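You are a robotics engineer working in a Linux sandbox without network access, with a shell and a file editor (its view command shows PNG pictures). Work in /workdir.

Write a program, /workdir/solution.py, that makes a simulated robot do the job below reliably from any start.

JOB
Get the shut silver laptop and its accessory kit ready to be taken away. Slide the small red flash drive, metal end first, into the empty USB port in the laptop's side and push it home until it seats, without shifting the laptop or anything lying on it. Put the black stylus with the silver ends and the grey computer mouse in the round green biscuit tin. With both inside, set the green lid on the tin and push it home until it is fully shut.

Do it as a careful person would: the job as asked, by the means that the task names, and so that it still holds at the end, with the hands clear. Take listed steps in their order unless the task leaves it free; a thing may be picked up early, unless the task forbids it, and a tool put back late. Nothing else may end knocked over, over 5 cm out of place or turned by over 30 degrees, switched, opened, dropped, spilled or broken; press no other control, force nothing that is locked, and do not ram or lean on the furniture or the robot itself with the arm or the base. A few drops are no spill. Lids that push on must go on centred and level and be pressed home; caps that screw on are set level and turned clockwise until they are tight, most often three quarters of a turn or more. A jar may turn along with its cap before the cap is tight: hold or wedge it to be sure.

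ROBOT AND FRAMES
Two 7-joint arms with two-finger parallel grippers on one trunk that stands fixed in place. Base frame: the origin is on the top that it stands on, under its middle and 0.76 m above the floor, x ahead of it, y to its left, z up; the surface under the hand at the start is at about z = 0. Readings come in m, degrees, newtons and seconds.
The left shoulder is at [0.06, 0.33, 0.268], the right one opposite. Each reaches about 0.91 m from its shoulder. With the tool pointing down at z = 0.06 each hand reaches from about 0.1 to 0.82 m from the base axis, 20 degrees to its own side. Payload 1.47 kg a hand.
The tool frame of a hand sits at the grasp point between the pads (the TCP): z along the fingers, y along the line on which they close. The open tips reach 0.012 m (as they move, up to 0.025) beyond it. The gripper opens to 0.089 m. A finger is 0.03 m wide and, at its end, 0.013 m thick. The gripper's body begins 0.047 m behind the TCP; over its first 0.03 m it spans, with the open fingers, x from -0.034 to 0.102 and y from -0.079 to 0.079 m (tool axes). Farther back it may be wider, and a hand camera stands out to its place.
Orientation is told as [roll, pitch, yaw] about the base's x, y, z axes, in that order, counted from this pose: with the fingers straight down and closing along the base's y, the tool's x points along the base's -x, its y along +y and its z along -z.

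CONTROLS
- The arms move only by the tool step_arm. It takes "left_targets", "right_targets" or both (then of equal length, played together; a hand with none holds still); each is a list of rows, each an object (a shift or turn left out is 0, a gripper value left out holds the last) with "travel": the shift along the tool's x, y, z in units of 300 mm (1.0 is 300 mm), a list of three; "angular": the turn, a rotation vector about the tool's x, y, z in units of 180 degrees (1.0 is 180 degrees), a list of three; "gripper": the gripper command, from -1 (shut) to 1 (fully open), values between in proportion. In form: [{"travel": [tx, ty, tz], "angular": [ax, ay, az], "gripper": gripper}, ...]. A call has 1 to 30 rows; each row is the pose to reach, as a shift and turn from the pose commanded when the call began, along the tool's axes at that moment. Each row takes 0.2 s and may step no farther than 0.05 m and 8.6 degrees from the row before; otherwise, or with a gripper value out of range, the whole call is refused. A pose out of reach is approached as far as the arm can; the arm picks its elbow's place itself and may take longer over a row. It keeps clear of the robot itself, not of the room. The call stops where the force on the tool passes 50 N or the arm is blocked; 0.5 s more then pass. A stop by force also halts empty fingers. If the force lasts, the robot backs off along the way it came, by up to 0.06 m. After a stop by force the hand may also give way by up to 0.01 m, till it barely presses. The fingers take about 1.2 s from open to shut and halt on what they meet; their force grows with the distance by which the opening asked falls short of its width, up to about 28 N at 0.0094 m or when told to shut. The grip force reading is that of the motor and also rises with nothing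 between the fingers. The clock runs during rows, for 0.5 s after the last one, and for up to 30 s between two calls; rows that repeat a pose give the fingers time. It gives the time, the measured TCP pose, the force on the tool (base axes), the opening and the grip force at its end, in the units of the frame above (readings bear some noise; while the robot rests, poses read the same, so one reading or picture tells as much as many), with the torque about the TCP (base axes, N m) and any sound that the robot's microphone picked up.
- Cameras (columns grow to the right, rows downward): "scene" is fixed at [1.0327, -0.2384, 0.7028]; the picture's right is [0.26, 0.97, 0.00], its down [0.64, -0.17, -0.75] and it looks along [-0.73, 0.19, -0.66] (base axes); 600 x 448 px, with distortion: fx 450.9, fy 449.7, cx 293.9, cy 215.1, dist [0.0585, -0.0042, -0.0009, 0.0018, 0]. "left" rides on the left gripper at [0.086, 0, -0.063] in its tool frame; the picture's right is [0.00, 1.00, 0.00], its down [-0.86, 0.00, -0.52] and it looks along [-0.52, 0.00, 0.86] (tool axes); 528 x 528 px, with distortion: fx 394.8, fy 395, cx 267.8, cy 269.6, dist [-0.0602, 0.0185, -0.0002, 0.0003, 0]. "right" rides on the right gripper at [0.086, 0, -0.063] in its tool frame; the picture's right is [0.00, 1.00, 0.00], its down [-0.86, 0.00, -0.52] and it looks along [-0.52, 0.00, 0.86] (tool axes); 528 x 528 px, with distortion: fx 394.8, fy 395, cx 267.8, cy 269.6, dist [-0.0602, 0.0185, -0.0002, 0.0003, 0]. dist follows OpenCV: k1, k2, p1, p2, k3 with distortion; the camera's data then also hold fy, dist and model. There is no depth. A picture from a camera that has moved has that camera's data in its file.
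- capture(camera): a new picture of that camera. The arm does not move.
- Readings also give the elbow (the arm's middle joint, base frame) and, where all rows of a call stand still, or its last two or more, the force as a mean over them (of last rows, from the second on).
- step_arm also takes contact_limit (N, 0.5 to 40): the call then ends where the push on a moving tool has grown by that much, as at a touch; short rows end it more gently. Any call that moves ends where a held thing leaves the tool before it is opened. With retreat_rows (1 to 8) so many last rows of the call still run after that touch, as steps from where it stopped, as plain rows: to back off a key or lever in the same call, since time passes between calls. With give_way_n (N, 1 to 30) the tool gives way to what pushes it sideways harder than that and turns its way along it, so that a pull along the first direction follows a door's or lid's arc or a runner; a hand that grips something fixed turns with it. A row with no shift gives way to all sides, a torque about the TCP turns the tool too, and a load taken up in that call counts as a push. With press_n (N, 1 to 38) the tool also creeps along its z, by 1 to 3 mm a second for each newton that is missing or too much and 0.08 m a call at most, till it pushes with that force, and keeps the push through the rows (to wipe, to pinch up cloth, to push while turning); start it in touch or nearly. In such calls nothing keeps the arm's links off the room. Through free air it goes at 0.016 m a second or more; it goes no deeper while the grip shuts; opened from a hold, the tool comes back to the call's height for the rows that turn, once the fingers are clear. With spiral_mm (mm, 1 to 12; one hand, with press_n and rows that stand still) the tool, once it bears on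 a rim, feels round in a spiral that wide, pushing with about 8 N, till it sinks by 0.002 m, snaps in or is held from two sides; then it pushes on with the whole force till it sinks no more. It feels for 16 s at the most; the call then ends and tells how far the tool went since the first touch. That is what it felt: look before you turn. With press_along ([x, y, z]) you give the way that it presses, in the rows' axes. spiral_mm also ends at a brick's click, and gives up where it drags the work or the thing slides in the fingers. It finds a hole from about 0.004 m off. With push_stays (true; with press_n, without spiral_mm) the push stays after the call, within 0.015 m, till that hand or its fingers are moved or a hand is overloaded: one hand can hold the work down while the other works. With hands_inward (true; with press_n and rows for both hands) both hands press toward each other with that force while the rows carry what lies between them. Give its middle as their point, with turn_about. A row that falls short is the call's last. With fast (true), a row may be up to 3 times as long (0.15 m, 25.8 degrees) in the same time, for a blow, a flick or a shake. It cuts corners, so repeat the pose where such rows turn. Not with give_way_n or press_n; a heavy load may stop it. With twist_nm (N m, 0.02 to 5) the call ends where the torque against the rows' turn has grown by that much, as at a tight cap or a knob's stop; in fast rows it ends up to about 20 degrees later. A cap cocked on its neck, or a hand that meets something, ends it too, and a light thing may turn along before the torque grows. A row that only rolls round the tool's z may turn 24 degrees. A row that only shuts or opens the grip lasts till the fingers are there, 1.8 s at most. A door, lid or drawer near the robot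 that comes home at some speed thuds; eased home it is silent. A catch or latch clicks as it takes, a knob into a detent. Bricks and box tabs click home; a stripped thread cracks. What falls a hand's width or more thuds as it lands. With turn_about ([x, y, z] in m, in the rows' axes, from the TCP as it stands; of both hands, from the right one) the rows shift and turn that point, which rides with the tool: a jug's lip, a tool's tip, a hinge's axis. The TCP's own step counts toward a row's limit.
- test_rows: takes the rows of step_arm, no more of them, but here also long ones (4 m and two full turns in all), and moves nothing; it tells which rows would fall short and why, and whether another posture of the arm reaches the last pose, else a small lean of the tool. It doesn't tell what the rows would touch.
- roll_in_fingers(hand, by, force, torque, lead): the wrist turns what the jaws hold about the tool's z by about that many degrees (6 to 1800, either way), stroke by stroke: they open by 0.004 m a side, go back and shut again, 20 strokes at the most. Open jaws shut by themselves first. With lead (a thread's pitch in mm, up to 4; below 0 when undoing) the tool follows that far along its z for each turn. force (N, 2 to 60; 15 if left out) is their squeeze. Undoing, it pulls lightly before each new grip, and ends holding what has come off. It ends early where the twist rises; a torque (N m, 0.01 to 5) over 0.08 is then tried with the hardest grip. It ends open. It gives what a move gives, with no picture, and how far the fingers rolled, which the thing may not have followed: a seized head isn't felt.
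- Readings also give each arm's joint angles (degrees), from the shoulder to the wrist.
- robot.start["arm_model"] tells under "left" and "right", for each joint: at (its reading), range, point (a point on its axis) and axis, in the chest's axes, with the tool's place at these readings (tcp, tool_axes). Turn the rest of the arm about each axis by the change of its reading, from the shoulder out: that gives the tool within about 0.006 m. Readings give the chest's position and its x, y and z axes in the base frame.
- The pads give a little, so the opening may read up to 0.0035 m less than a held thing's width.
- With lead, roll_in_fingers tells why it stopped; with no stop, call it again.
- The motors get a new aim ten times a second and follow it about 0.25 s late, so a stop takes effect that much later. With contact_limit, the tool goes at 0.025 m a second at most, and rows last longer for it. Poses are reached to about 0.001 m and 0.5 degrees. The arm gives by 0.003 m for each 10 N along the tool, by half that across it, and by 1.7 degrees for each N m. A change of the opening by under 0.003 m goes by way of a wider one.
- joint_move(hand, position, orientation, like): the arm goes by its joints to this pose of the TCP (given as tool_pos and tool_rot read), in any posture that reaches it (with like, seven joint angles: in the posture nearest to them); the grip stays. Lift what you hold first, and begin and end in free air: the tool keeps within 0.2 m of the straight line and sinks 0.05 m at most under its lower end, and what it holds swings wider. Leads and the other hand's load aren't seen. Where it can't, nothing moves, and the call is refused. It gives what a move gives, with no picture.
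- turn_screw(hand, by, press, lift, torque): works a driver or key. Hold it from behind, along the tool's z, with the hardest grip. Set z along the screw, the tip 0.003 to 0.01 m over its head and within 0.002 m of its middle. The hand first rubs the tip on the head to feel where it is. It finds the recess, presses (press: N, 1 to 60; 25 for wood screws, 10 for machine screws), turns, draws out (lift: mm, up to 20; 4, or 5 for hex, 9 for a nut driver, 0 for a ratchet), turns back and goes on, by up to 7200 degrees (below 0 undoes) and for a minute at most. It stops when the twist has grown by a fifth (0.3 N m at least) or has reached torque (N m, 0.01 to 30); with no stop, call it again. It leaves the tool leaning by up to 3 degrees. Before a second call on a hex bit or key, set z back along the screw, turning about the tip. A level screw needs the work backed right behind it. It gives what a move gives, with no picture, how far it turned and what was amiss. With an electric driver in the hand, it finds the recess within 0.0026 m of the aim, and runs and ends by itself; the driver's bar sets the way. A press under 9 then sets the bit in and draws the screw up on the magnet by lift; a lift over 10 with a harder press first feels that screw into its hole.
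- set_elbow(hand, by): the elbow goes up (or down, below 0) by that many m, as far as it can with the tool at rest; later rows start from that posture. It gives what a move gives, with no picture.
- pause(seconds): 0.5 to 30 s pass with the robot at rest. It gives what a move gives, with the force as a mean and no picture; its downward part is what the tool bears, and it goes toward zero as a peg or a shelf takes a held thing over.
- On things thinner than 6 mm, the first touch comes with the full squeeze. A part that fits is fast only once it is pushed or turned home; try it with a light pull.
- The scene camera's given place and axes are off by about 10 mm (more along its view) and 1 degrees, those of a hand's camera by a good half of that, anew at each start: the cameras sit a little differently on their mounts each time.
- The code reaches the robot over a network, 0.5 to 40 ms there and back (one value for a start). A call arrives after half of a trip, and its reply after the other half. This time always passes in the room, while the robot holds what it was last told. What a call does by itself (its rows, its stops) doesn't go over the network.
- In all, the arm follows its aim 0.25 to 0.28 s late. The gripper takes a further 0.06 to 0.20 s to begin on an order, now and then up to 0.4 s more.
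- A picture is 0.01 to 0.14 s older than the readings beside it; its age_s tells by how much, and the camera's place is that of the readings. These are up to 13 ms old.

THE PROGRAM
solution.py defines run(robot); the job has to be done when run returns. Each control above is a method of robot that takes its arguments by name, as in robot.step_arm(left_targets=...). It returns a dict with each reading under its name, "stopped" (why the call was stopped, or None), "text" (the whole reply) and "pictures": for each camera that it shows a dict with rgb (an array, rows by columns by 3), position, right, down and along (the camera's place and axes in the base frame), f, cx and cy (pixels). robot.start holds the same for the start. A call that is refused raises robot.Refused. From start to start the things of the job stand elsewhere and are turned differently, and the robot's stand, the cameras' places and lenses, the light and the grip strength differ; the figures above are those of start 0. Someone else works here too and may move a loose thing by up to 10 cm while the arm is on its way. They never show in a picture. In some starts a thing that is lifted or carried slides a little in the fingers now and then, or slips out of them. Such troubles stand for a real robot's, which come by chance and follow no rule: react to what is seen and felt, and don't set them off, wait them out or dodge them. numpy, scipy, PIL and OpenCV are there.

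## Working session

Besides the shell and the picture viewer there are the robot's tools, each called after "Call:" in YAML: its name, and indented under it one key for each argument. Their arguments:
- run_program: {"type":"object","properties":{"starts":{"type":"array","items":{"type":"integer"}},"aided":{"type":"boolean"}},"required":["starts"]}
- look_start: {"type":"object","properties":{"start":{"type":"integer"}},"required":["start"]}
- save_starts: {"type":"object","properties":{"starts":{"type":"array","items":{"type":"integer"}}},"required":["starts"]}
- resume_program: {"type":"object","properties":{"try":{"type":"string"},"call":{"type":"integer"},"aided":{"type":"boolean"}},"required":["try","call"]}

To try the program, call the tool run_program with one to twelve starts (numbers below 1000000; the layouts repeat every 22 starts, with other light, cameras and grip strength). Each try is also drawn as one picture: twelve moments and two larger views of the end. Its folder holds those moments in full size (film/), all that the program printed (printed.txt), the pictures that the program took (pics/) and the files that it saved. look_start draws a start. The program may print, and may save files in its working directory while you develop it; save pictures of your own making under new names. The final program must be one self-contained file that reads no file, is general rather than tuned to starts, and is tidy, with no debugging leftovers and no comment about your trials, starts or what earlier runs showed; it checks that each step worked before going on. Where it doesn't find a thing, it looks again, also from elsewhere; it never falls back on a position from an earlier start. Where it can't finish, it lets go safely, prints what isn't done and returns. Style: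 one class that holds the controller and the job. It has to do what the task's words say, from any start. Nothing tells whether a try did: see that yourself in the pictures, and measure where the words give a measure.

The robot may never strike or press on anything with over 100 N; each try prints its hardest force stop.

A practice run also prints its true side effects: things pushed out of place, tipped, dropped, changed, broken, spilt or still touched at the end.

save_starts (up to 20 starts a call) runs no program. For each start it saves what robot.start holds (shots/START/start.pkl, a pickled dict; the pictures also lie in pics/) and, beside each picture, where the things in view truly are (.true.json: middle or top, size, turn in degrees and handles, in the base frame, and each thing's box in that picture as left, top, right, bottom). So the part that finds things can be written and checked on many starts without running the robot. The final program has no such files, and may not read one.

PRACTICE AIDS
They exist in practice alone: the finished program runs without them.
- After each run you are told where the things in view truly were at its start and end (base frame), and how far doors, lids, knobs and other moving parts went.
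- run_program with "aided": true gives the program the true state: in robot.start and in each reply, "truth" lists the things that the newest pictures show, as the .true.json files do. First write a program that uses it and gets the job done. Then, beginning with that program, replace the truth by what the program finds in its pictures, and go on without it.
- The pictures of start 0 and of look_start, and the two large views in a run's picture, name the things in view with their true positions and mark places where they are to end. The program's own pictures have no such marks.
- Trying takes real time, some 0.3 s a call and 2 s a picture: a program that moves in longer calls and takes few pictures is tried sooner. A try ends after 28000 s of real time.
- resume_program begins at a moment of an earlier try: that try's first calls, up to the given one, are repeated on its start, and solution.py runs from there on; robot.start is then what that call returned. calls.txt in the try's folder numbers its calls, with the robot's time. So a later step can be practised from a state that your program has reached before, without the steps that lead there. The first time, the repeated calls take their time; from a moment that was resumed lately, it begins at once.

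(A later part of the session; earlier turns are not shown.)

View /workdir/runs/042_start1119/film.png

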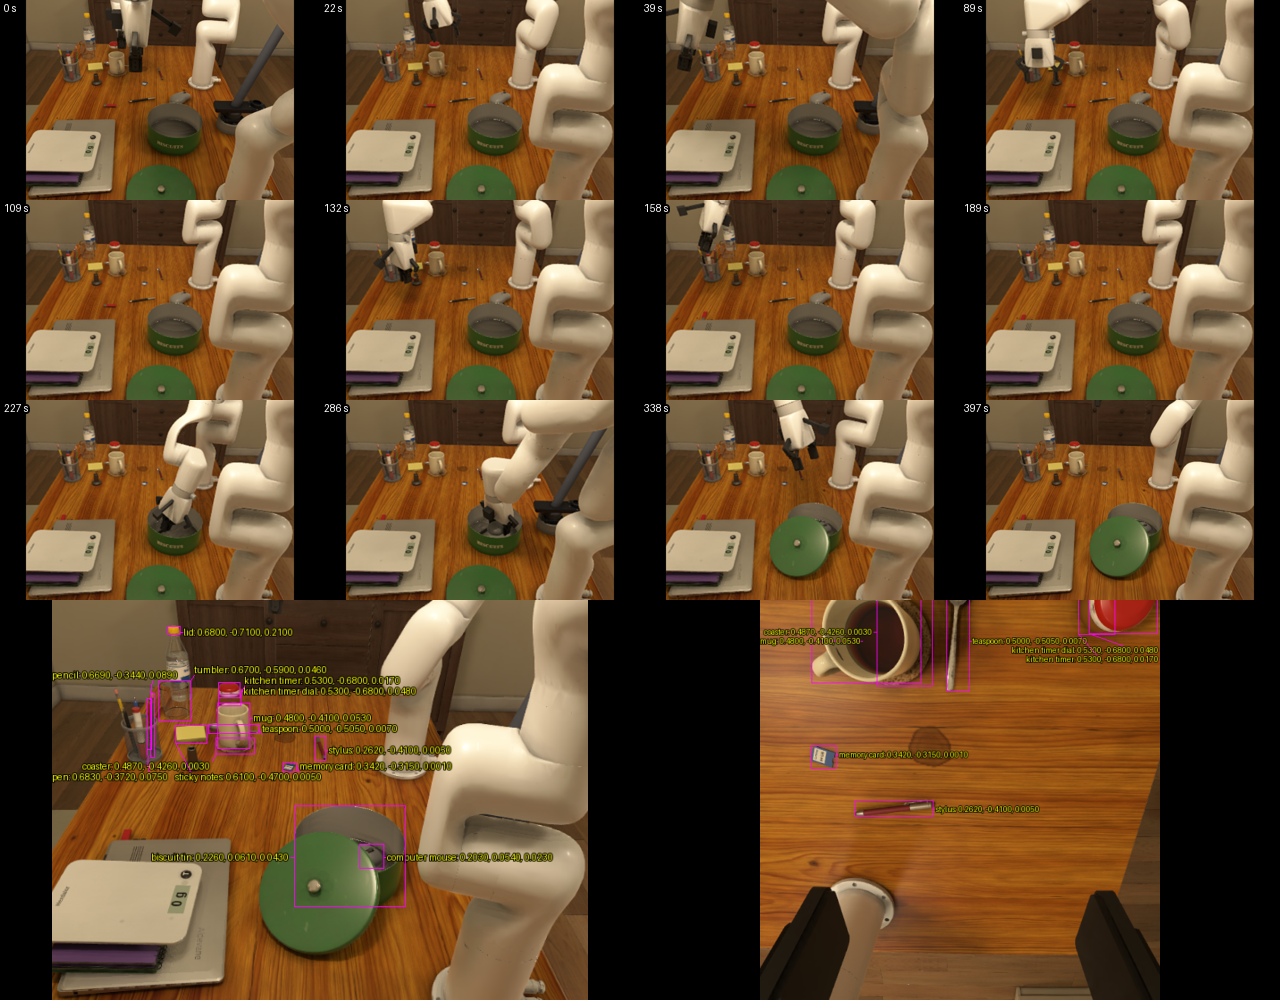

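```bash
cd /workdir; cat dev/a_head.py dev/b_see.py
```

```text
"""Plugs the flash drive into the laptop, packs stylus and mouse into the tin and shuts the tin.

A pose of a hand is [x, y, z, yaw, pitch, roll] in m and degrees; at yaw 0 the fingers point down with the
camera behind them on the robot's side, and a positive pitch raises the camera. The place of a thing on the
desk is [x, y, yaw of its long axis].
"""
from collections import namedtuple
from contextlib import suppress
from itertools import combinations, product

import cv2
import numpy as np
from scipy import ndimage
from scipy.optimize import least_squares
from scipy.spatial.transform import Rotation

HANDS = ("left", "right")
OTHER = {"left": "right", "right": "left"}
SIDE = {"left": 1, "right": -1}
DOWN = np.diag([-1.0, 1.0, -1.0])
UP = np.array([0.0, 0.0, 1.0])
OPEN = 0.0888

# Heights of the TCP for moves by the joints, for carrying, and for the look before going down.
CRUISE, CARRY, LOW = 0.27, 0.165, 0.145

PORT_HEIGHT = 0.0093
PLUG_LENGTH = 0.012
TIN_FLOOR = 0.004
LID_TOP = 0.017
LID_RISE = 0.071
COLUMN_RADIUS = 0.095
POST_RADIUS = 0.075

# A thing's outline (half length, half width, corner radius, heights of its lower and upper edge), the tones that
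# fill it, that must not surround it and that end at its edge, the cell size of the search and the score it needs.
Shape = namedtuple("Shape", "length width corner low high fill surround edge cell sure")
SHAPES = {
    "tin": Shape(0.0978, 0.0978, 0.0978, 0.0845, 0.0845, "grey", "grey", "grey", 0.004, 0.15),
    "lid": Shape(0.0995, 0.0995, 0.0995, 0.0055, 0.0155, "green", "green", "green", 0.004, 0.2),
    "laptop": Shape(0.1625, 0.1135, 0.01, 0.007, 0.014, "neutral", "any", "neutral", 0.005, 0.2),
    "mouse": Shape(0.056, 0.0315, 0.03, 0.01, 0.02, "grey", "any", "grey", 0.005, 0.4),
    "stylus": Shape(0.061, 0.0047, 0.002, 0.0045, 0.0045, "black", "any", "neutral", 0.002, 0.36),
    "drive": Shape(0.020, 0.0075, 0.001, 0.001, 0.007, "red", "any", "red", 0.002, 0.36),
}
THINGS = tuple(SHAPES)
SHAPES["plugged drive"] = SHAPES["drive"]._replace(low=0.0068, high=0.0128)
SHAPES["shut lid"] = SHAPES["lid"]._replace(low=0.0055 + LID_RISE, high=0.0155 + LID_RISE)

# How a thing is taken: opening on the way down, opening when held and how much that may differ (the stylus has a
# clip), height of the lowest fingertip corner, and the shifts along it, turns from its axis, pitches and rolls of
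# the hand that will do, the preferred one first.
Hold = namedtuple("Hold", "opening width spread height shifts turns pitches rolls")
HOLDS = {
    "drive": Hold(0.032, 0.015, 0.0028, -0.001, [-0.013], [0], [0], [0]),
    "stylus": Hold(0.026, 0.0095, 0.005, 0.0, [0, 0.018, -0.018, 0.034, -0.034], [0, 180], [12, 0, 25, -15, 38],
                   [0, 7, -7]),
    "mouse": Hold(0.084, 0.062, 0.0085, 0.0025, [0, 0.012, -0.012], [0, 180, 15, -15, 165, 195], [12, 0, 25, -12, 35],
                  [0, 10, -10]),
    "lid": Hold(0.046, 0.021, 0.0035, 0.019, [0], range(0, 360, 30), [0, -12, 12, -24], [0]),
}

# What is being carried: by which hand, its name, and the pose at which it was taken.
Load = namedtuple("Load", "hand name taken")


class Job:
    def __init__(self, robot):
        self.robot = robot
        self.state = robot.start
        self.shoulder = {h: np.array(robot.start["arm_model"][h]["point"][0][:2]) for h in HANDS}
        self.mount = {h: np.zeros(6) for h in HANDS}
        self.wood = {}
        self.views = []
        self.places = {}
        self.load = None
        self.snapped = False
        self.packed = np.zeros((0, 3))

    # ---------------------------------------------------------------- geometry

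    @staticmethod
    def wrap(angle, period=360.0):
        return (angle + period / 2) % period - period / 2

    @staticmethod
    def axes(pose):
        """The tool's axes in the base frame, as columns."""
        return DOWN @ Rotation.from_euler("ZYX", np.asarray(pose[3:]) * [-1, 1, 1], degrees=True).as_matrix()

    @staticmethod
    def flat(yaw):
        """Level axes that are turned by yaw, as rows."""
        return Rotation.from_euler("z", -yaw, degrees=True).as_matrix()

    def spot(self, place, local):
        """Base coordinates of points that are given along, across and above a place."""
        return np.asarray(local) @ self.flat(place[2]) + [place[0], place[1], 0.0]

    @staticmethod
    def outside(shape, along, across):
        """Signed distance from a shape's outline."""
        a = np.abs(along) - shape.length + shape.corner
        b = np.abs(across) - shape.width + shape.corner
        return np.hypot(np.maximum(a, 0), np.maximum(b, 0)) + np.minimum(np.maximum(a, b), 0) - shape.corner

    @staticmethod
    def outline(shape, count=160):
        """Evenly spaced points on a shape's outline, and their outward normals."""
        angle = np.radians(np.arange(361.0) + 0.01)
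        normal = np.column_stack([np.cos(angle), np.sin(angle)])
        ring = np.sign(normal) * [shape.length - shape.corner, shape.width - shape.corner] + shape.corner * normal
        run = np.r_[0, np.cumsum(np.linalg.norm(np.diff(ring, axis=0), axis=1))]
        at = np.linspace(0, run[-1], count, endpoint=False)
        angle = np.interp(at, run, angle)
        return (np.column_stack([np.interp(at, run, ring[:, 0]), np.interp(at, run, ring[:, 1]), 0 * at]),
                np.column_stack([np.cos(angle), np.sin(angle), 0 * at]))

    @staticmethod
    def tip(width):
        """How far the fingertips reach beyond the TCP at an opening."""
        return np.sqrt(0.055 ** 2 - (width / 2 - 0.009) ** 2) - 0.0296

    def gripper(self, width):
        """The hand at an opening as boxes in the tool frame, the four of the fingers first."""
        pad, tip = width / 2, self.tip(width)
        boxes = []
        for side in (1, -1):
            boxes.append([(-0.015, 0.015), (side * pad, side * (pad + 0.013)), (tip - 0.035, tip)])
            boxes.append([(-0.017, 0.017), (side * pad, side * (pad + 0.032)), (-0.047, tip - 0.035)])
        span = max(0.055, pad + 0.0345)
        return boxes + [[(-0.034, 0.034), (-span, span), (-0.077, -0.047)],
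                        [(0.034, 0.102), (-0.023, 0.023), (-0.095, -0.047)],
                        [(-0.06, 0.04), (-0.06, 0.06), (-0.15, -0.077)]]

    def hull(self, width, margin=0.0):
        """Points through the hand at an opening, in the tool frame."""
        spans = ([np.linspace(min(s) - margin, max(s) + margin, int(np.ptp(s) / 0.02) + 2) for s in box]
                 for box in self.gripper(width))
        return np.concatenate([list(product(*span)) for span in spans])

    @staticmethod
    def tin_gap(points):
        """How far points that are counted from the tin's foot lie outside its wall and above its rim."""
        return np.linalg.norm(points[..., :2], axis=-1) - SHAPES["tin"].length, points[..., 2] - SHAPES["tin"].high

    # ---------------------------------------------------------------- pictures

    def camera(self, view, mount=None):
        """Place and axes of the camera that took a view, corrected for how it sits on its mount."""
        mount = self.mount[view["hand"]] if mount is None else mount
        lens = np.column_stack([view[key] for key in ("right", "down", "along")])
        return view["position"] + lens @ mount[3:], lens @ Rotation.from_rotvec(mount[:3]).as_matrix()

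    def project(self, view, points):
        origin, lens = self.camera(view)
        local = (points - origin) @ lens
        x, y = (local[..., k] / np.maximum(local[..., 2], 1e-3) for k in (0, 1))
        k1, k2, p1, p2, k3 = view["dist"]
        r = np.minimum(x * x + y * y, 1.5)
        gain = 1 + r * (k1 + r * (k2 + r * k3))
        return (view["cx"] + view["f"] * (x * gain + 2 * p1 * x * y + p2 * (r + 2 * x * x)),
                view["cy"] + view["fy"] * (y * gain + 2 * p2 * x * y + p1 * (r + 2 * y * y)))

    def unhidden(self, view):
        """Mask of the pixels that the hand's own fingers leave free."""
        if "mask" not in view:
            mask = np.ones(view["rgb"].shape[:2], np.uint8)
            for box in self.gripper(view["width"])[:4]:
                corners = view["pose"][:3] + np.array(list(product(*box))) @ self.axes(view["pose"]).T
                pixels = np.column_stack(self.project(view, corners)).astype(np.int32)
                cv2.fillConvexPoly(mask, cv2.convexHull(pixels), 0)
            view["mask"] = cv2.erode(mask, np.ones((9, 9), np.uint8)) > 0
        return view["mask"]

    def colours(self, view, points):
        """Red, green and blue at a two-dimensional array of points; NaN where they are not in view."""
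        u, v = (np.clip(c, -9, 9999).astype(np.float32) for c in self.project(view, points))
        image = np.where(self.unhidden(view)[..., None], view["rgb"] + np.float32(3), np.float32("nan"))
        return np.moveaxis(cv2.remap(image, u, v, cv2.INTER_LINEAR, borderValue=(np.nan,) * 3), -1, 0)

    def tone(self, view, points, name):
        """How well the colour at each point suits a tone, 0 to 1. Colours are judged against the desk's wood."""
        def over(value, limit, soft):
            return np.clip((value - limit) / soft + 0.5, 0, 1)

        red, green, blue = self.colours(view, points)
        wood = self.wood[view["hand"]]
        tint, cool, light = np.log(green / red * wood[0] / wood[1]), blue / green, green / wood[1]
        if name == "wood":
            return over(-tint, -0.22, 0.05) * over(-cool, -0.48, 0.05)
        if name == "green":
            return over(tint, 0.55, 0.3) * over(-cool, -0.74, 0.1)
        if name == "grey":
            return over(tint, 0.29, 0.2) * over(cool, 0.55, 0.25) * over(-tint, -0.72, 0.1) * over(light, 0.4, 0.2)
        shades = {
            "red": over(cool - tint, 0.82, 0.2) * over(-tint, -0.12, 0.1),
            "black": over(tint, 0.1, 0.1) * over(cool, 0.5, 0.1) * over(-cool, -1.05, 0.1) * over(-light, -0.75, 0.2),
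        }
        shades["neutral"] = np.maximum(shades["black"], over(tint, 0.27, 0.12))
        shades["any"] = np.maximum(shades["neutral"], shades["red"])
        return shades[name]

    def calibrate(self):
        """Learns the wood's colour and the cameras' mounts from the grain that several views share."""
        sift = cv2.SIFT_create(1500, contrastThreshold=0.008, edgeThreshold=15)
        marks, samples = [], {hand: [] for hand in HANDS}
        for number, view in enumerate(self.views):
            hue, saturation, value = cv2.split(cv2.cvtColor(view["rgb"], cv2.COLOR_RGB2HSV))
            wood = cv2.medianBlur(((hue < 25) & (saturation > 130) & (value > 40)).astype(np.uint8), 5)
            wood = cv2.erode(wood, np.ones((9, 9), np.uint8))
            samples[view["hand"]].append(view["rgb"][wood > 0][::16])
            keys, codes = sift.detectAndCompute(cv2.cvtColor(view["rgb"], cv2.COLOR_RGB2GRAY), wood)
            if keys:
                matrix = np.array([[view["f"], 0, view["cx"]], [0, view["fy"], view["cy"]], [0, 0, 1]])
                pixels = np.array([[key.pt] for key in keys]) - 0.25
                rays = np.insert(cv2.undistortPoints(pixels, matrix, np.array(view["dist"]))[:, 0], 2, 1, axis=1)
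                origin, lens = self.camera(view)
                ways = rays @ lens.T
                marks.append((number, rays, codes / 512, origin - ways * origin[2] / ways[:, 2:]))
        self.wood = {hand: np.median(np.concatenate(samples[hand]), axis=0) + 3 for hand in HANDS}
        pairs = []
        for (i, rays_i, codes_i, desk_i), (j, rays_j, codes_j, desk_j) in combinations(marks, 2):
            likeness = codes_i @ codes_j.T
            best = likeness.argmax(axis=1)
            good = (likeness.max(axis=1) > 0.9) & (np.linalg.norm(desk_i - desk_j[best], axis=1) < 0.035)
            pairs.append((np.full(good.sum(), i), np.full(good.sum(), j), rays_i[good], rays_j[best[good]]))
        i, j, rays_i, rays_j = (np.concatenate(part) for part in zip(*pairs))

        def misfit(mounts):
            cameras = [self.camera(view, mounts.reshape(2, 6)[HANDS.index(view["hand"])]) for view in self.views]
            origins, lenses = (np.array(part) for part in zip(*cameras))
            ways = np.einsum("nij,nj->ni", lenses[i], rays_i)
            seen = np.einsum("nji,nj->ni", lenses[j], origins[i] - ways * origins[i, 2:] / ways[:, 2:] - origins[j])
            return np.r_[400 * (seen[:, :2] / seen[:, 2:] - rays_j[:, :2]).ravel(), 30 * mounts]

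        mounts = np.zeros(12)
        for scale in (5.0, 2.0, 0.8):
            mounts = least_squares(misfit, mounts, loss="cauchy", f_scale=scale, x_scale=0.01).x
        self.mount = dict(zip(HANDS, mounts.reshape(2, 6)))

    # ---------------------------------------------------------------- finding things

    def chart(self, views, points, tone):
        """A tone at the points, averaged over views with the steepest and nearest counting most."""
        total = weight = 1e-12
        for view in views:
            value = self.tone(view, points, tone)
            ray = points - self.camera(view)[0]
            share = np.isfinite(value) * ray[..., 2] ** 4 / np.einsum("...i,...i", ray, ray) ** 3
            total, weight = total + share * np.nan_to_num(value), weight + share
        return np.where(weight > 1e-9, total / weight, np.nan)

    @staticmethod
    def cover(chart, stencil):
        """The mean of a chart under a stencil that is laid on each cell; what is off the chart counts as nothing."""
        return cv2.filter2D(chart, -1, stencil / stencil.sum(), borderType=cv2.BORDER_CONSTANT)

    def search(self, name, views, near=None):
        """The likeliest places of a thing, best first: it fills its shape and stands out from what is round it."""
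        shape = SHAPES[name]
        cell, border = shape.cell, 0.012
        if near is None:
            xs, ys = np.arange(-0.1, 0.85, cell), np.arange(-0.8, 0.8, cell)
        else:
            xs, ys = (np.arange(c - 0.14 - shape.length, c + 0.14 + shape.length, cell) for c in near[:2])
        grid = np.stack(np.meshgrid(xs, ys, [shape.high], indexing="ij"), axis=-1)[:, :, 0]
        fill, surround = (np.nan_to_num(self.chart(views, grid, tone), nan=0.3).astype(np.float32)
                          for tone in (shape.fill, shape.surround))
        reach = int((np.hypot(shape.length, shape.width) + border) / cell) + 2
        offsets = np.moveaxis(np.mgrid[-reach:reach + 1, -reach:reach + 1], 0, -1) * cell
        yaws = [0.0] if shape.length == shape.width else np.arange(0.0, 180.0, 5.0)
        best, best_yaw = np.full(fill.shape, -1.0), np.zeros(fill.shape)
        for yaw in yaws:
            along, across = np.moveaxis(offsets @ self.flat(yaw)[:2, :2].T, -1, 0)
            distance = self.outside(shape, along, across)
            inner = (distance < -0.0015) & (np.abs(along) < (0.036 if name == "stylus" else 1))
            outer = (distance > 0.003) & (distance < border)
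            score = self.cover(fill, inner) * self.cover(1 - surround, outer) ** 2
            best, best_yaw = np.maximum(best, score), np.where(score > best, yaw, best_yaw)
        peaks = np.argwhere((best == ndimage.maximum_filter(best, int(0.08 / cell))) & (best > 0.2))
        found = [(best[a, b], np.array([xs[a], ys[b], best_yaw[a, b]])) for a, b in peaks]
        return sorted(found, key=lambda item: -item[0])[:5]

    def edges(self, view, points, normals, span, tone):
        """Where a tone ends along each normal (NaN if it does not), and which of the points are in view."""
        steps = np.linspace(-span, span, 41)
        profile = self.tone(view, points[:, None] + normals[:, None] * steps[:, None], tone)
        seen = np.isfinite(profile).all(axis=1)
        fall = np.nan_to_num(-np.diff(profile, axis=1))
        strength = ndimage.convolve1d(fall, np.ones(19), axis=1, mode="constant")
        window = np.abs(np.arange(40) - strength.argmax(axis=1)[:, None]) <= 9
        drop = np.maximum(fall, 0) * window + 1e-9
        shift = drop @ (steps[1:] + steps[:-1]) / 2 / drop.sum(axis=1)
        return np.where(strength.max(axis=1) > 0.5, shift, np.nan), seen

    def trace(self, shape, view, place):
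        """Fits a shape's outline to the edges in a view: its place, how much of what shows agrees, and which points."""
        points, normals = self.outline(shape)
        place = np.array(place, float)
        for span in shape.cell * np.array([4.0, 2.0, 1.0]):
            facing = normals @ self.flat(place[2])
            rim = self.spot(place, points)
            rim[:, 2] = np.where(np.einsum("ni,ni->n", facing, self.camera(view)[0] - rim) > 0, shape.low, shape.high)
            shift, seen = self.edges(view, rim, facing, span, shape.edge)
            found = seen & np.isfinite(shift)
            if found.mean() < 0.15:
                return place, 0.0, found
            design = np.column_stack([facing[:, :2], np.cross(points, normals)[:, 2], np.ones(len(points))])[found]
            fit = least_squares(lambda x: np.r_[design @ x - shift[found], x * [0.1, 0.1, 0.003, 2]], np.zeros(4),
                                loss="cauchy", f_scale=span / 5, x_scale=[1e-3, 1e-3, 1e-2, 1e-3]).x
            place += [fit[0], fit[1], np.degrees(fit[2])]
        agree = found.copy()
        agree[found] = np.abs(design @ fit - shift[found]) < 0.6 * span
        return place, agree.sum() / max(seen.sum(), 0.55 * len(points)), agree

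    def locate(self, name, views, near=None, strictness=1.0):
        """Notes where the views show a thing, if they do. Only near a known place will a part of its outline do."""
        shape = SHAPES[name]
        guesses = self.search(name, views, near)
        if near is not None:
            scores = [score for score, at in guesses if np.linalg.norm(at[:2] - near[:2]) < 0.02]
            guesses.append((max([0.62] + scores), near))
        best = needed = strictness * shape.sure
        self.notes, self.cands = [], []  # DEV
        for score, guess in guesses:
            traces = [self.trace(shape, view, guess) for view in views]
            traces = sorted((t for t in traces if t[1] > 0.45), key=lambda t: -t[1])[:3]
            if not traces:
                continue
            place = np.median([t[0] for t in traces], axis=0)
            if name == "drive":
                ends = self.spot(place, list(product((0.026, -0.026), (-0.003, 0, 0.003), [0.005]))).reshape(2, 3, 3)
                metal = np.nan_to_num(self.chart(views, ends, "grey")).mean(axis=1)
                place[2] += 180.0 * metal.argmax()
                score *= metal.max() > 0.3
            support = np.any([t[2] for t in traces], axis=0).mean() if near is None else traces[0][1]
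            if score * support > best:
                best, self.places[name] = score * support, place
            self.notes.append(f'{score:.2f}/{support:.2f}')  # DEV
            self.cands.append((score * support, score, support, place))  # DEV
        self.log('  locate', name, best > needed, self.places.get(name), *self.notes)
        return best > needed

    def port_in(self, view, side, reach):
        """The middle of a port's dark mouth within reach of a place on the laptop's side, or None."""
        cell = 0.0002
        along, up = np.arange(-reach - 0.008, reach + 0.008, cell), np.arange(-0.003, 0.021, cell)
        grid = self.spot(side, np.stack(np.meshgrid([0.0], along, up, indexing="ij"), axis=-1)[0])
        shade = np.log(self.colours(view, grid).sum(axis=0))

        def patch(wide, high, sideways, upward):
            size = (round(wide / cell), round(high / cell))
            mean = ndimage.uniform_filter(np.nan_to_num(shade), size) / np.maximum(
                ndimage.uniform_filter(np.isfinite(shade) * 1.0, size), 1e-6)
            return ndimage.shift(mean, (-sideways / cell, -upward / cell), order=1)

        mouth = np.maximum.reduce([patch(0.004, 0.003, k, 0) for k in (-0.0036, 0, 0.0036)])
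        frame = np.minimum.reduce([patch(0.001, 0.003, k, 0) for k in (-0.007, 0.007)]
                                  + [patch(0.010, 0.001, 0, k) for k in (-0.0034, 0.0034)])
        score = np.where(np.isfinite(shade) & (np.abs(up - PORT_HEIGHT) < 0.004), frame - mouth, 0)
        a, b = np.unravel_index(score.argmax(), score.shape)
        self.log('  port score', score[a, b], along[a], up[b])
        if score[a, b] < 0.5:
            return None
        labels = ndimage.label(score > 0.7 * score[a, b])[0]
        origin = self.camera(view)[0]
        ray = grid[labels == labels[a, b]].mean(axis=0) - origin
        return np.r_[(origin + ray * (PORT_HEIGHT - origin[2]) / ray[2])[:2], side[2]]

    def drive_in_hand(self, view, front):
        """How far ahead and aside of a point in the tool frame the held drive's red body ends; NaN if not seen."""
        axes, half = self.axes(view["pose"]), SHAPES["drive"].width
        unmasked = dict(view, mask=np.True_)

        def edge(offset, normal, span):
            line = front + offset + np.linspace(-0.003, 0.003, 9)[:, None] * np.cross(normal, UP)
            shifts = self.edges(unmasked, view["pose"][:3] + line @ axes.T, np.tile(axes @ normal, (9, 1)), span, "red")
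            return np.nanmedian(shifts[0]) if np.isfinite(shifts[0]).any() else np.nan

        sides = [edge([0.005, sign * half, 0], [0, sign, 0], 0.0025) for sign in (1, -1)]
        return edge([0, 0, 0], [-1, 0, 0], 0.007), (sides[0] - sides[1]) / 2

    def in_tin(self, name, view):
        """Whether a thing's outline shows on the smooth floor of the tin; if so, the room it takes is noted."""
        shape, cell = SHAPES[name], 0.001
        offsets = np.moveaxis(np.mgrid[-100:101, -100:101], 0, -1) * cell
        floor = np.insert(offsets + self.places["tin"][:2], 2, TIN_FLOOR + shape.low, axis=2)
        slope = ndimage.gaussian_gradient_magnitude(np.log(self.colours(view, floor).sum(axis=0)), 1.0)
        marks = (slope > (0.07 if name == "stylus" else 0.045)) & (np.linalg.norm(offsets, axis=2) < 0.088)
        marks = ndimage.binary_dilation(marks, iterations=2) * 1.0
        found = []
        for yaw in np.arange(0.0, 180.0, 4.0):
            ring = np.abs(self.outside(shape, *np.moveaxis(offsets @ self.flat(yaw)[:2, :2].T, -1, 0))) < cell
            share = self.cover(marks, ring)
            found.append((share.max(), [*offsets.reshape(-1, 2)[share.argmax()], yaw]))
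        share, place = max(found)
        self.log('in tin', name, round(share, 2), np.array(place))
        if share > 0.8:
            self.packed = self.spot(place, self.outline(shape, 24)[0])
        return share > 0.8
```

```bash
cd /workdir; cat dev/c_move.py
```

```text
    # ---------------------------------------------------------------- moving

    def pose(self, hand):
        turn = Rotation.from_euler("xyz", self.state[hand + "_tool_rot"], degrees=True).as_matrix()
        angles = Rotation.from_matrix(DOWN @ turn @ DOWN).as_euler("ZYX", degrees=True)
        return np.r_[self.state[hand + "_tool_pos"], angles * [-1, 1, 1]]

    def width(self, hand):
        return self.state[hand + "_grip_width"]

    @staticmethod
    def raised(pose, height):
        return np.r_[pose[:2], height, pose[3:]]

    def polar(self, hand, point):
        """Distance and bearing of a point from a hand's shoulder."""
        dx, dy = point[:2] - self.shoulder[hand]
        return np.hypot(dx, dy), np.degrees(np.arctan2(dy, dx))

    def twist(self, hand, pose):
        """The roll of the wrist at a pose when the elbow is straight up."""
        return self.wrap(self.polar(hand, pose)[1] - pose[3] + 180.0)

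    def stretch(self, hand, point):
        """How awkward a point is for an arm: too near to its shoulder, too far from it, or beside the other arm."""
        radius, clearance = self.polar(hand, point)[0], self.polar(OTHER[hand], point)[0]
        return abs(radius - 0.42) + max(20 * (0.23 - radius), 12 * (radius - 0.63), 12 * (0.245 - clearance), 0)

    def strain(self, hand, pose):
        """How far a pose is from those that the arm reaches with ease."""
        twist = abs(self.twist(hand, pose))
        return self.stretch(hand, pose[:3] - 0.25 * self.axes(pose)[:, 2]) + twist / 900 + max(twist - 160, 0) / 30

    def intrusion(self, points):
        """How deep points lie in the room that is kept free round the arms' columns and the post between them."""
        uprights = [(column, COLUMN_RADIUS + 0.01) for column in self.shoulder.values()] + [(np.zeros(2), POST_RADIUS)]
        return max(max(radius - np.linalg.norm(points[:, :2] - axis, axis=1).min(), 0) for axis, radius in uprights)

    def divide(self, start, path, step, turn):
        poses = []
        for end in path:
            gap = end - start
            count = int(np.ceil(max(np.linalg.norm(gap[:3]) / step, np.linalg.norm(gap[3:]) / turn, 1)))
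            poses += [start + gap * (k + 1) / count for k in range(count)]
            start = end
        return poses

    def rows(self, hand, poses):
        here = self.pose(hand)
        axes, turn, rows = self.axes(here), np.zeros(3), []
        for pose in poses:
            short = Rotation.from_matrix(axes.T @ self.axes(pose)).as_rotvec() / np.pi
            long = short * (1 - 2 / max(np.linalg.norm(short), 1e-9))
            turn = long if np.linalg.norm(long - turn) < np.linalg.norm(short - turn) else short
            rows.append({"travel": ((pose[:3] - here[:3]) @ axes / 0.3).tolist(), "angular": turn.tolist()})
        return rows

    def step(self, hand, rows, **options):
        self.state = self.robot.step_arm(**{hand + "_targets": rows}, **options)
        self.snapped |= "snap" in str(self.state.get("heard"))

    def nearest(self, hand, pose):
        """The same pose, with its yaw counted the short way from the hand's."""
        yaw = self.pose(hand)[3]
        return np.r_[pose[:3], yaw + self.wrap(pose[3] - yaw), pose[4:]]

    def reaches(self, hand, path, any_posture=False):
        poses = path if any_posture else self.divide(self.pose(hand), path, 0.2, 45.0)
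        try:
            text = self.robot.test_rows(**{hand + "_targets": self.rows(hand, poses)})["text"]
        except self.robot.Refused:
            return False
        return "every row is in reach" in text or (any_posture and "another posture of the arm reaches" in text)

    def follow(self, hand, path, step=0.03, **options):
        """Moves along a path; False if the hand was stopped or fell short."""
        poses = self.divide(self.pose(hand), path, step, 7.0)
        while poses:
            lead_in = self.divide(self.pose(hand), [self.nearest(hand, poses[0])], 0.045, 8.0)
            self.step(hand, self.rows(hand, lead_in + poses[1:24]), **options)
            poses = poses[24:]
            if self.state["stopped"] or "out of reach" in self.state["text"]:
                self.log('  stop', hand, self.pose(hand), str(self.state["stopped"])[:90], self.state.get('heard'))
                return False
        return True

    def move(self, hand, pose, step=0.03, **options):
        return self.follow(hand, [self.nearest(hand, pose)], step, **options)

    def rise(self, hand):
        """Lifts a hand straight up, and then toward its shoulder if the arm is too short for that."""
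        if self.pose(hand)[2] < CRUISE - 0.005 and not self.move(hand, self.raised(self.pose(hand), CRUISE)):
            pose = self.raised(self.pose(hand), CRUISE)
            radius = self.polar(hand, pose)[0]
            if not self.state["stopped"] and radius > 0.55:
                pose[:2] += (self.shoulder[hand] - pose[:2]) * 0.1 / radius
            self.move(hand, pose)

    def grip(self, hand, width):
        if width == 0 or abs(self.width(hand) - width) > 0.003:
            self.step(hand, [{"gripper": float(np.clip(2 * width / OPEN - 1, -1, 1))}] * 3)

    def aloof(self, hand, pose):
        """A pose drawn back from the other arm's shoulder, which a move by the joints might graze."""
        lack = max(0.3 - self.polar(OTHER[hand], pose)[0], 0)
        return pose + 0.7 * lack * np.array([1, SIDE[hand], 0, 0, 0, 0])

    def swing(self, hand, pose):
        """Goes by the joints, high over the desk, to the plainest posture for a pose."""
        self.rise(hand)
        start, end, side = self.aloof(hand, self.pose(hand)), self.aloof(hand, pose), SIDE[hand]
        if not np.allclose(start, self.pose(hand)):
            self.move(hand, start)
        like = [-side * self.polar(hand, end)[1], -10.0, 0.0, 110.0, 0.0, 80.0, -side * self.twist(hand, end)]
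        turn = Rotation.from_matrix(self.axes(end) @ DOWN).as_euler("xyz", degrees=True)
        try:
            self.state = self.robot.joint_move(hand=hand, position=end[:3].tolist(), orientation=turn.tolist(),
                                               like=[float(angle) for angle in like])
        except self.robot.Refused:
            self.log('  swing refused', hand, pose)
            return False
        if self.state["stopped"]: self.log('SWING STOPPED blocked', hand, pose, self.pose(hand))  # DEV
        if self.state["stopped"] or np.allclose(end, pose):
            return not self.state["stopped"]
        return self.reaches(hand, [self.nearest(hand, pose)]) and self.move(hand, pose)

    def park(self, hand):
        """Turns an arm out to its own side, where it is in nobody's way."""
        (x, y), side = self.shoulder[hand], SIDE[hand]
        rest = np.array([x + 0.06, y + side * 0.44, 0.34, -side * 95.0, 0, 0])
        if np.linalg.norm(self.pose(hand)[:3] - rest[:3]) > 0.02 and not self.swing(hand, rest):
            self.swing(hand, np.array([x + 0.36, y, 0.34, 180.0, 0, 0]))
            self.swing(hand, rest)

    def hover(self, hand, pose):
        """Brings a hand to a high pose with the other one out of the way."""
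        self.park(OTHER[hand])
        if self.swing(hand, pose):
            return True
        x, y = self.shoulder[hand]
        return (self.reaches(hand, [pose], any_posture=True)
                and self.swing(hand, np.array([x + 0.36, y, 0.34, 180.0, 0, 0])) and self.swing(hand, pose))

    def ways(self, hand, goal, height):
        """Paths to over a goal at a height, round the arm's own foot, one for each way that the wrist can turn."""
        start = self.raised(self.pose(hand), height)
        (near, bearing), (far, heading) = self.polar(hand, start), self.polar(hand, goal)
        sweep = self.wrap(heading - bearing)
        joint = -SIDE[hand] * self.state[hand + "_joint angles"][6]
        twist = joint + self.wrap(self.twist(hand, start) - joint) + sweep
        turns = [self.wrap(goal[3] - start[3]) + full for full in (0, -360, 360)]
        for turn in sorted((t for t in turns if abs(twist - t) < 215), key=lambda t: abs(twist - t) + 0.15 * abs(t)):
            end = np.r_[goal[:2], height, start[3] + turn, goal[4:]]
            shares = np.linspace(0, 1, int(abs(sweep) // 15) + 2)
            way = start + shares[:, None] * (end - start)
            angles = np.radians(bearing + shares * sweep)
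            way[:, :2] = self.shoulder[hand] + ((near + shares * (far - near)) * [np.cos(angles), np.sin(angles)]).T
            yield list(way)

    def carry(self, hand, goals, height=CARRY):
        """Carries what is held to over the first goal that the hand can then go down to, and returns that goal."""
        for goal in goals:
            for way in self.ways(hand, goal, height):
                if self.reaches(hand, way + [self.raised(way[-1], goal[2])]):
                    return goal if self.follow(hand, way) else None
        for goal in goals:
            if (self.reaches(hand, [goal], any_posture=True) and self.hover(hand, self.raised(goal, CRUISE))
                    and self.reaches(hand, [self.nearest(hand, goal)])):
                return goal if self.move(hand, self.raised(goal, height)) else None
        return None

    def lower(self, hand, goal, force=3.0):
        """Goes down to a pose, slowly at the end, or till a touch repeats; tells how far above the pose it ended."""
        left = self.pose(hand)[2] - goal[2]
        for _ in range(4):
            if left < 0.012 or self.move(hand, self.raised(goal, goal[2] + 0.008), contact_limit=force):
                self.move(hand, goal, 0.0015, contact_limit=force)
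            before, left = left, self.pose(hand)[2] - goal[2]
            if left < 0.004 or before - left < 0.003:
                break
        return left

    def press(self, hand, way, force, **options):
        """Pushes along a way in the base frame till the hand goes no farther."""
        self.step(hand, [{}] * 8, press_n=force, press_along=(way @ self.axes(self.pose(hand))).tolist(), **options)
        self.log(' pressed', self.pose(hand), self.state.get("heard"), str(self.state["stopped"])[30:80], [v for k, v in self.state.items() if 'went' in k or k == hand + '_mean force'])

    # ---------------------------------------------------------------- looking

    def look(self, hand):
        self.state = self.robot.pause(seconds=0.5)
        picture = self.robot.capture(camera=hand)["pictures"][hand]
        self.views.append(dict(picture, hand=hand, pose=self.pose(hand), width=self.width(hand)))
        self.kept = getattr(self, 'kept', []) + self.views[-1:]  # DEV
        return self.views[-1]

    def survey(self):
        """Looks over the desk with both hands from places all round; these views replace all earlier ones."""
        stations = [(0.40, 0.25, 0.30, 85, 10, 0), (0.33, 0.13, 0.34, 180, 0, 0), (0.60, 0.12, 0.34, 170, 20, 0),
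                    (0.42, 0.26, 0.27, 180, 10, 18), (0.42, 0.24, 0.27, 265, 0, -15), (0.60, 0.42, 0.36, 190, 20, 0),
                    (0.38, 0.52, 0.34, 180, 5, 0)]
        self.views = []
        for hand in sorted(HANDS, key=lambda h: -abs(self.pose(h)[1])):
            side = SIDE[hand]
            if self.width(hand) < OPEN - 0.005:
                self.rise(hand)
                self.grip(hand, OPEN)
            for x, y, z, yaw, pitch, roll in stations:
                if self.hover(hand, np.array([x, side * y, z, -side * yaw, pitch, side * roll])):
                    self.look(hand)
        return self.views[:]

    def vantages(self, place):
        """Hands and poses from which a camera looks steeply down on a place, the easiest first."""
        options = []
        for hand, twist, pitch in product(HANDS, range(-120, 121, 40), (24, 12, 0)):
            pose = np.array([0, 0, 0.3, self.polar(hand, place)[1] + 180.0 - twist, pitch, 0])
            lens, ray = np.array([[0.086, 0, -0.063], [-0.42, 0, 0.91]]) @ self.axes(pose).T
            pose[:2] = place[:2] - (lens - ray * (pose[2] + lens[2]) / ray[2])[:2]
            options.append((self.strain(hand, pose) - pitch / 100, hand, pose))
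        return [option[1:] for option in sorted(options, key=lambda option: option[0])]

    def inspect(self, name):
        """Looks for a thing from above its last place, and then once more from another side."""
        tried = []
        for hand, pose in self.vantages(self.places[name])[:12]:
            if len(tried) < 2 and all(abs(self.wrap(pose[3] - yaw)) > 60 for yaw in tried) and self.hover(hand, pose):
                self.grip(hand, OPEN)
                if self.locate(name, [self.look(hand)], self.places[name]):
                    return True
                tried.append(pose[3])
        return False

    def find(self, name):
        """Finds a thing afresh, where it last was or else anywhere on the desk, and returns the views that did."""
        if name in self.places and self.inspect(name):
            return self.views[-1:]
        if self.locate(name, self.survey()):
            return self.views[:]
        raise RuntimeError(f"the {name} was not found")
```

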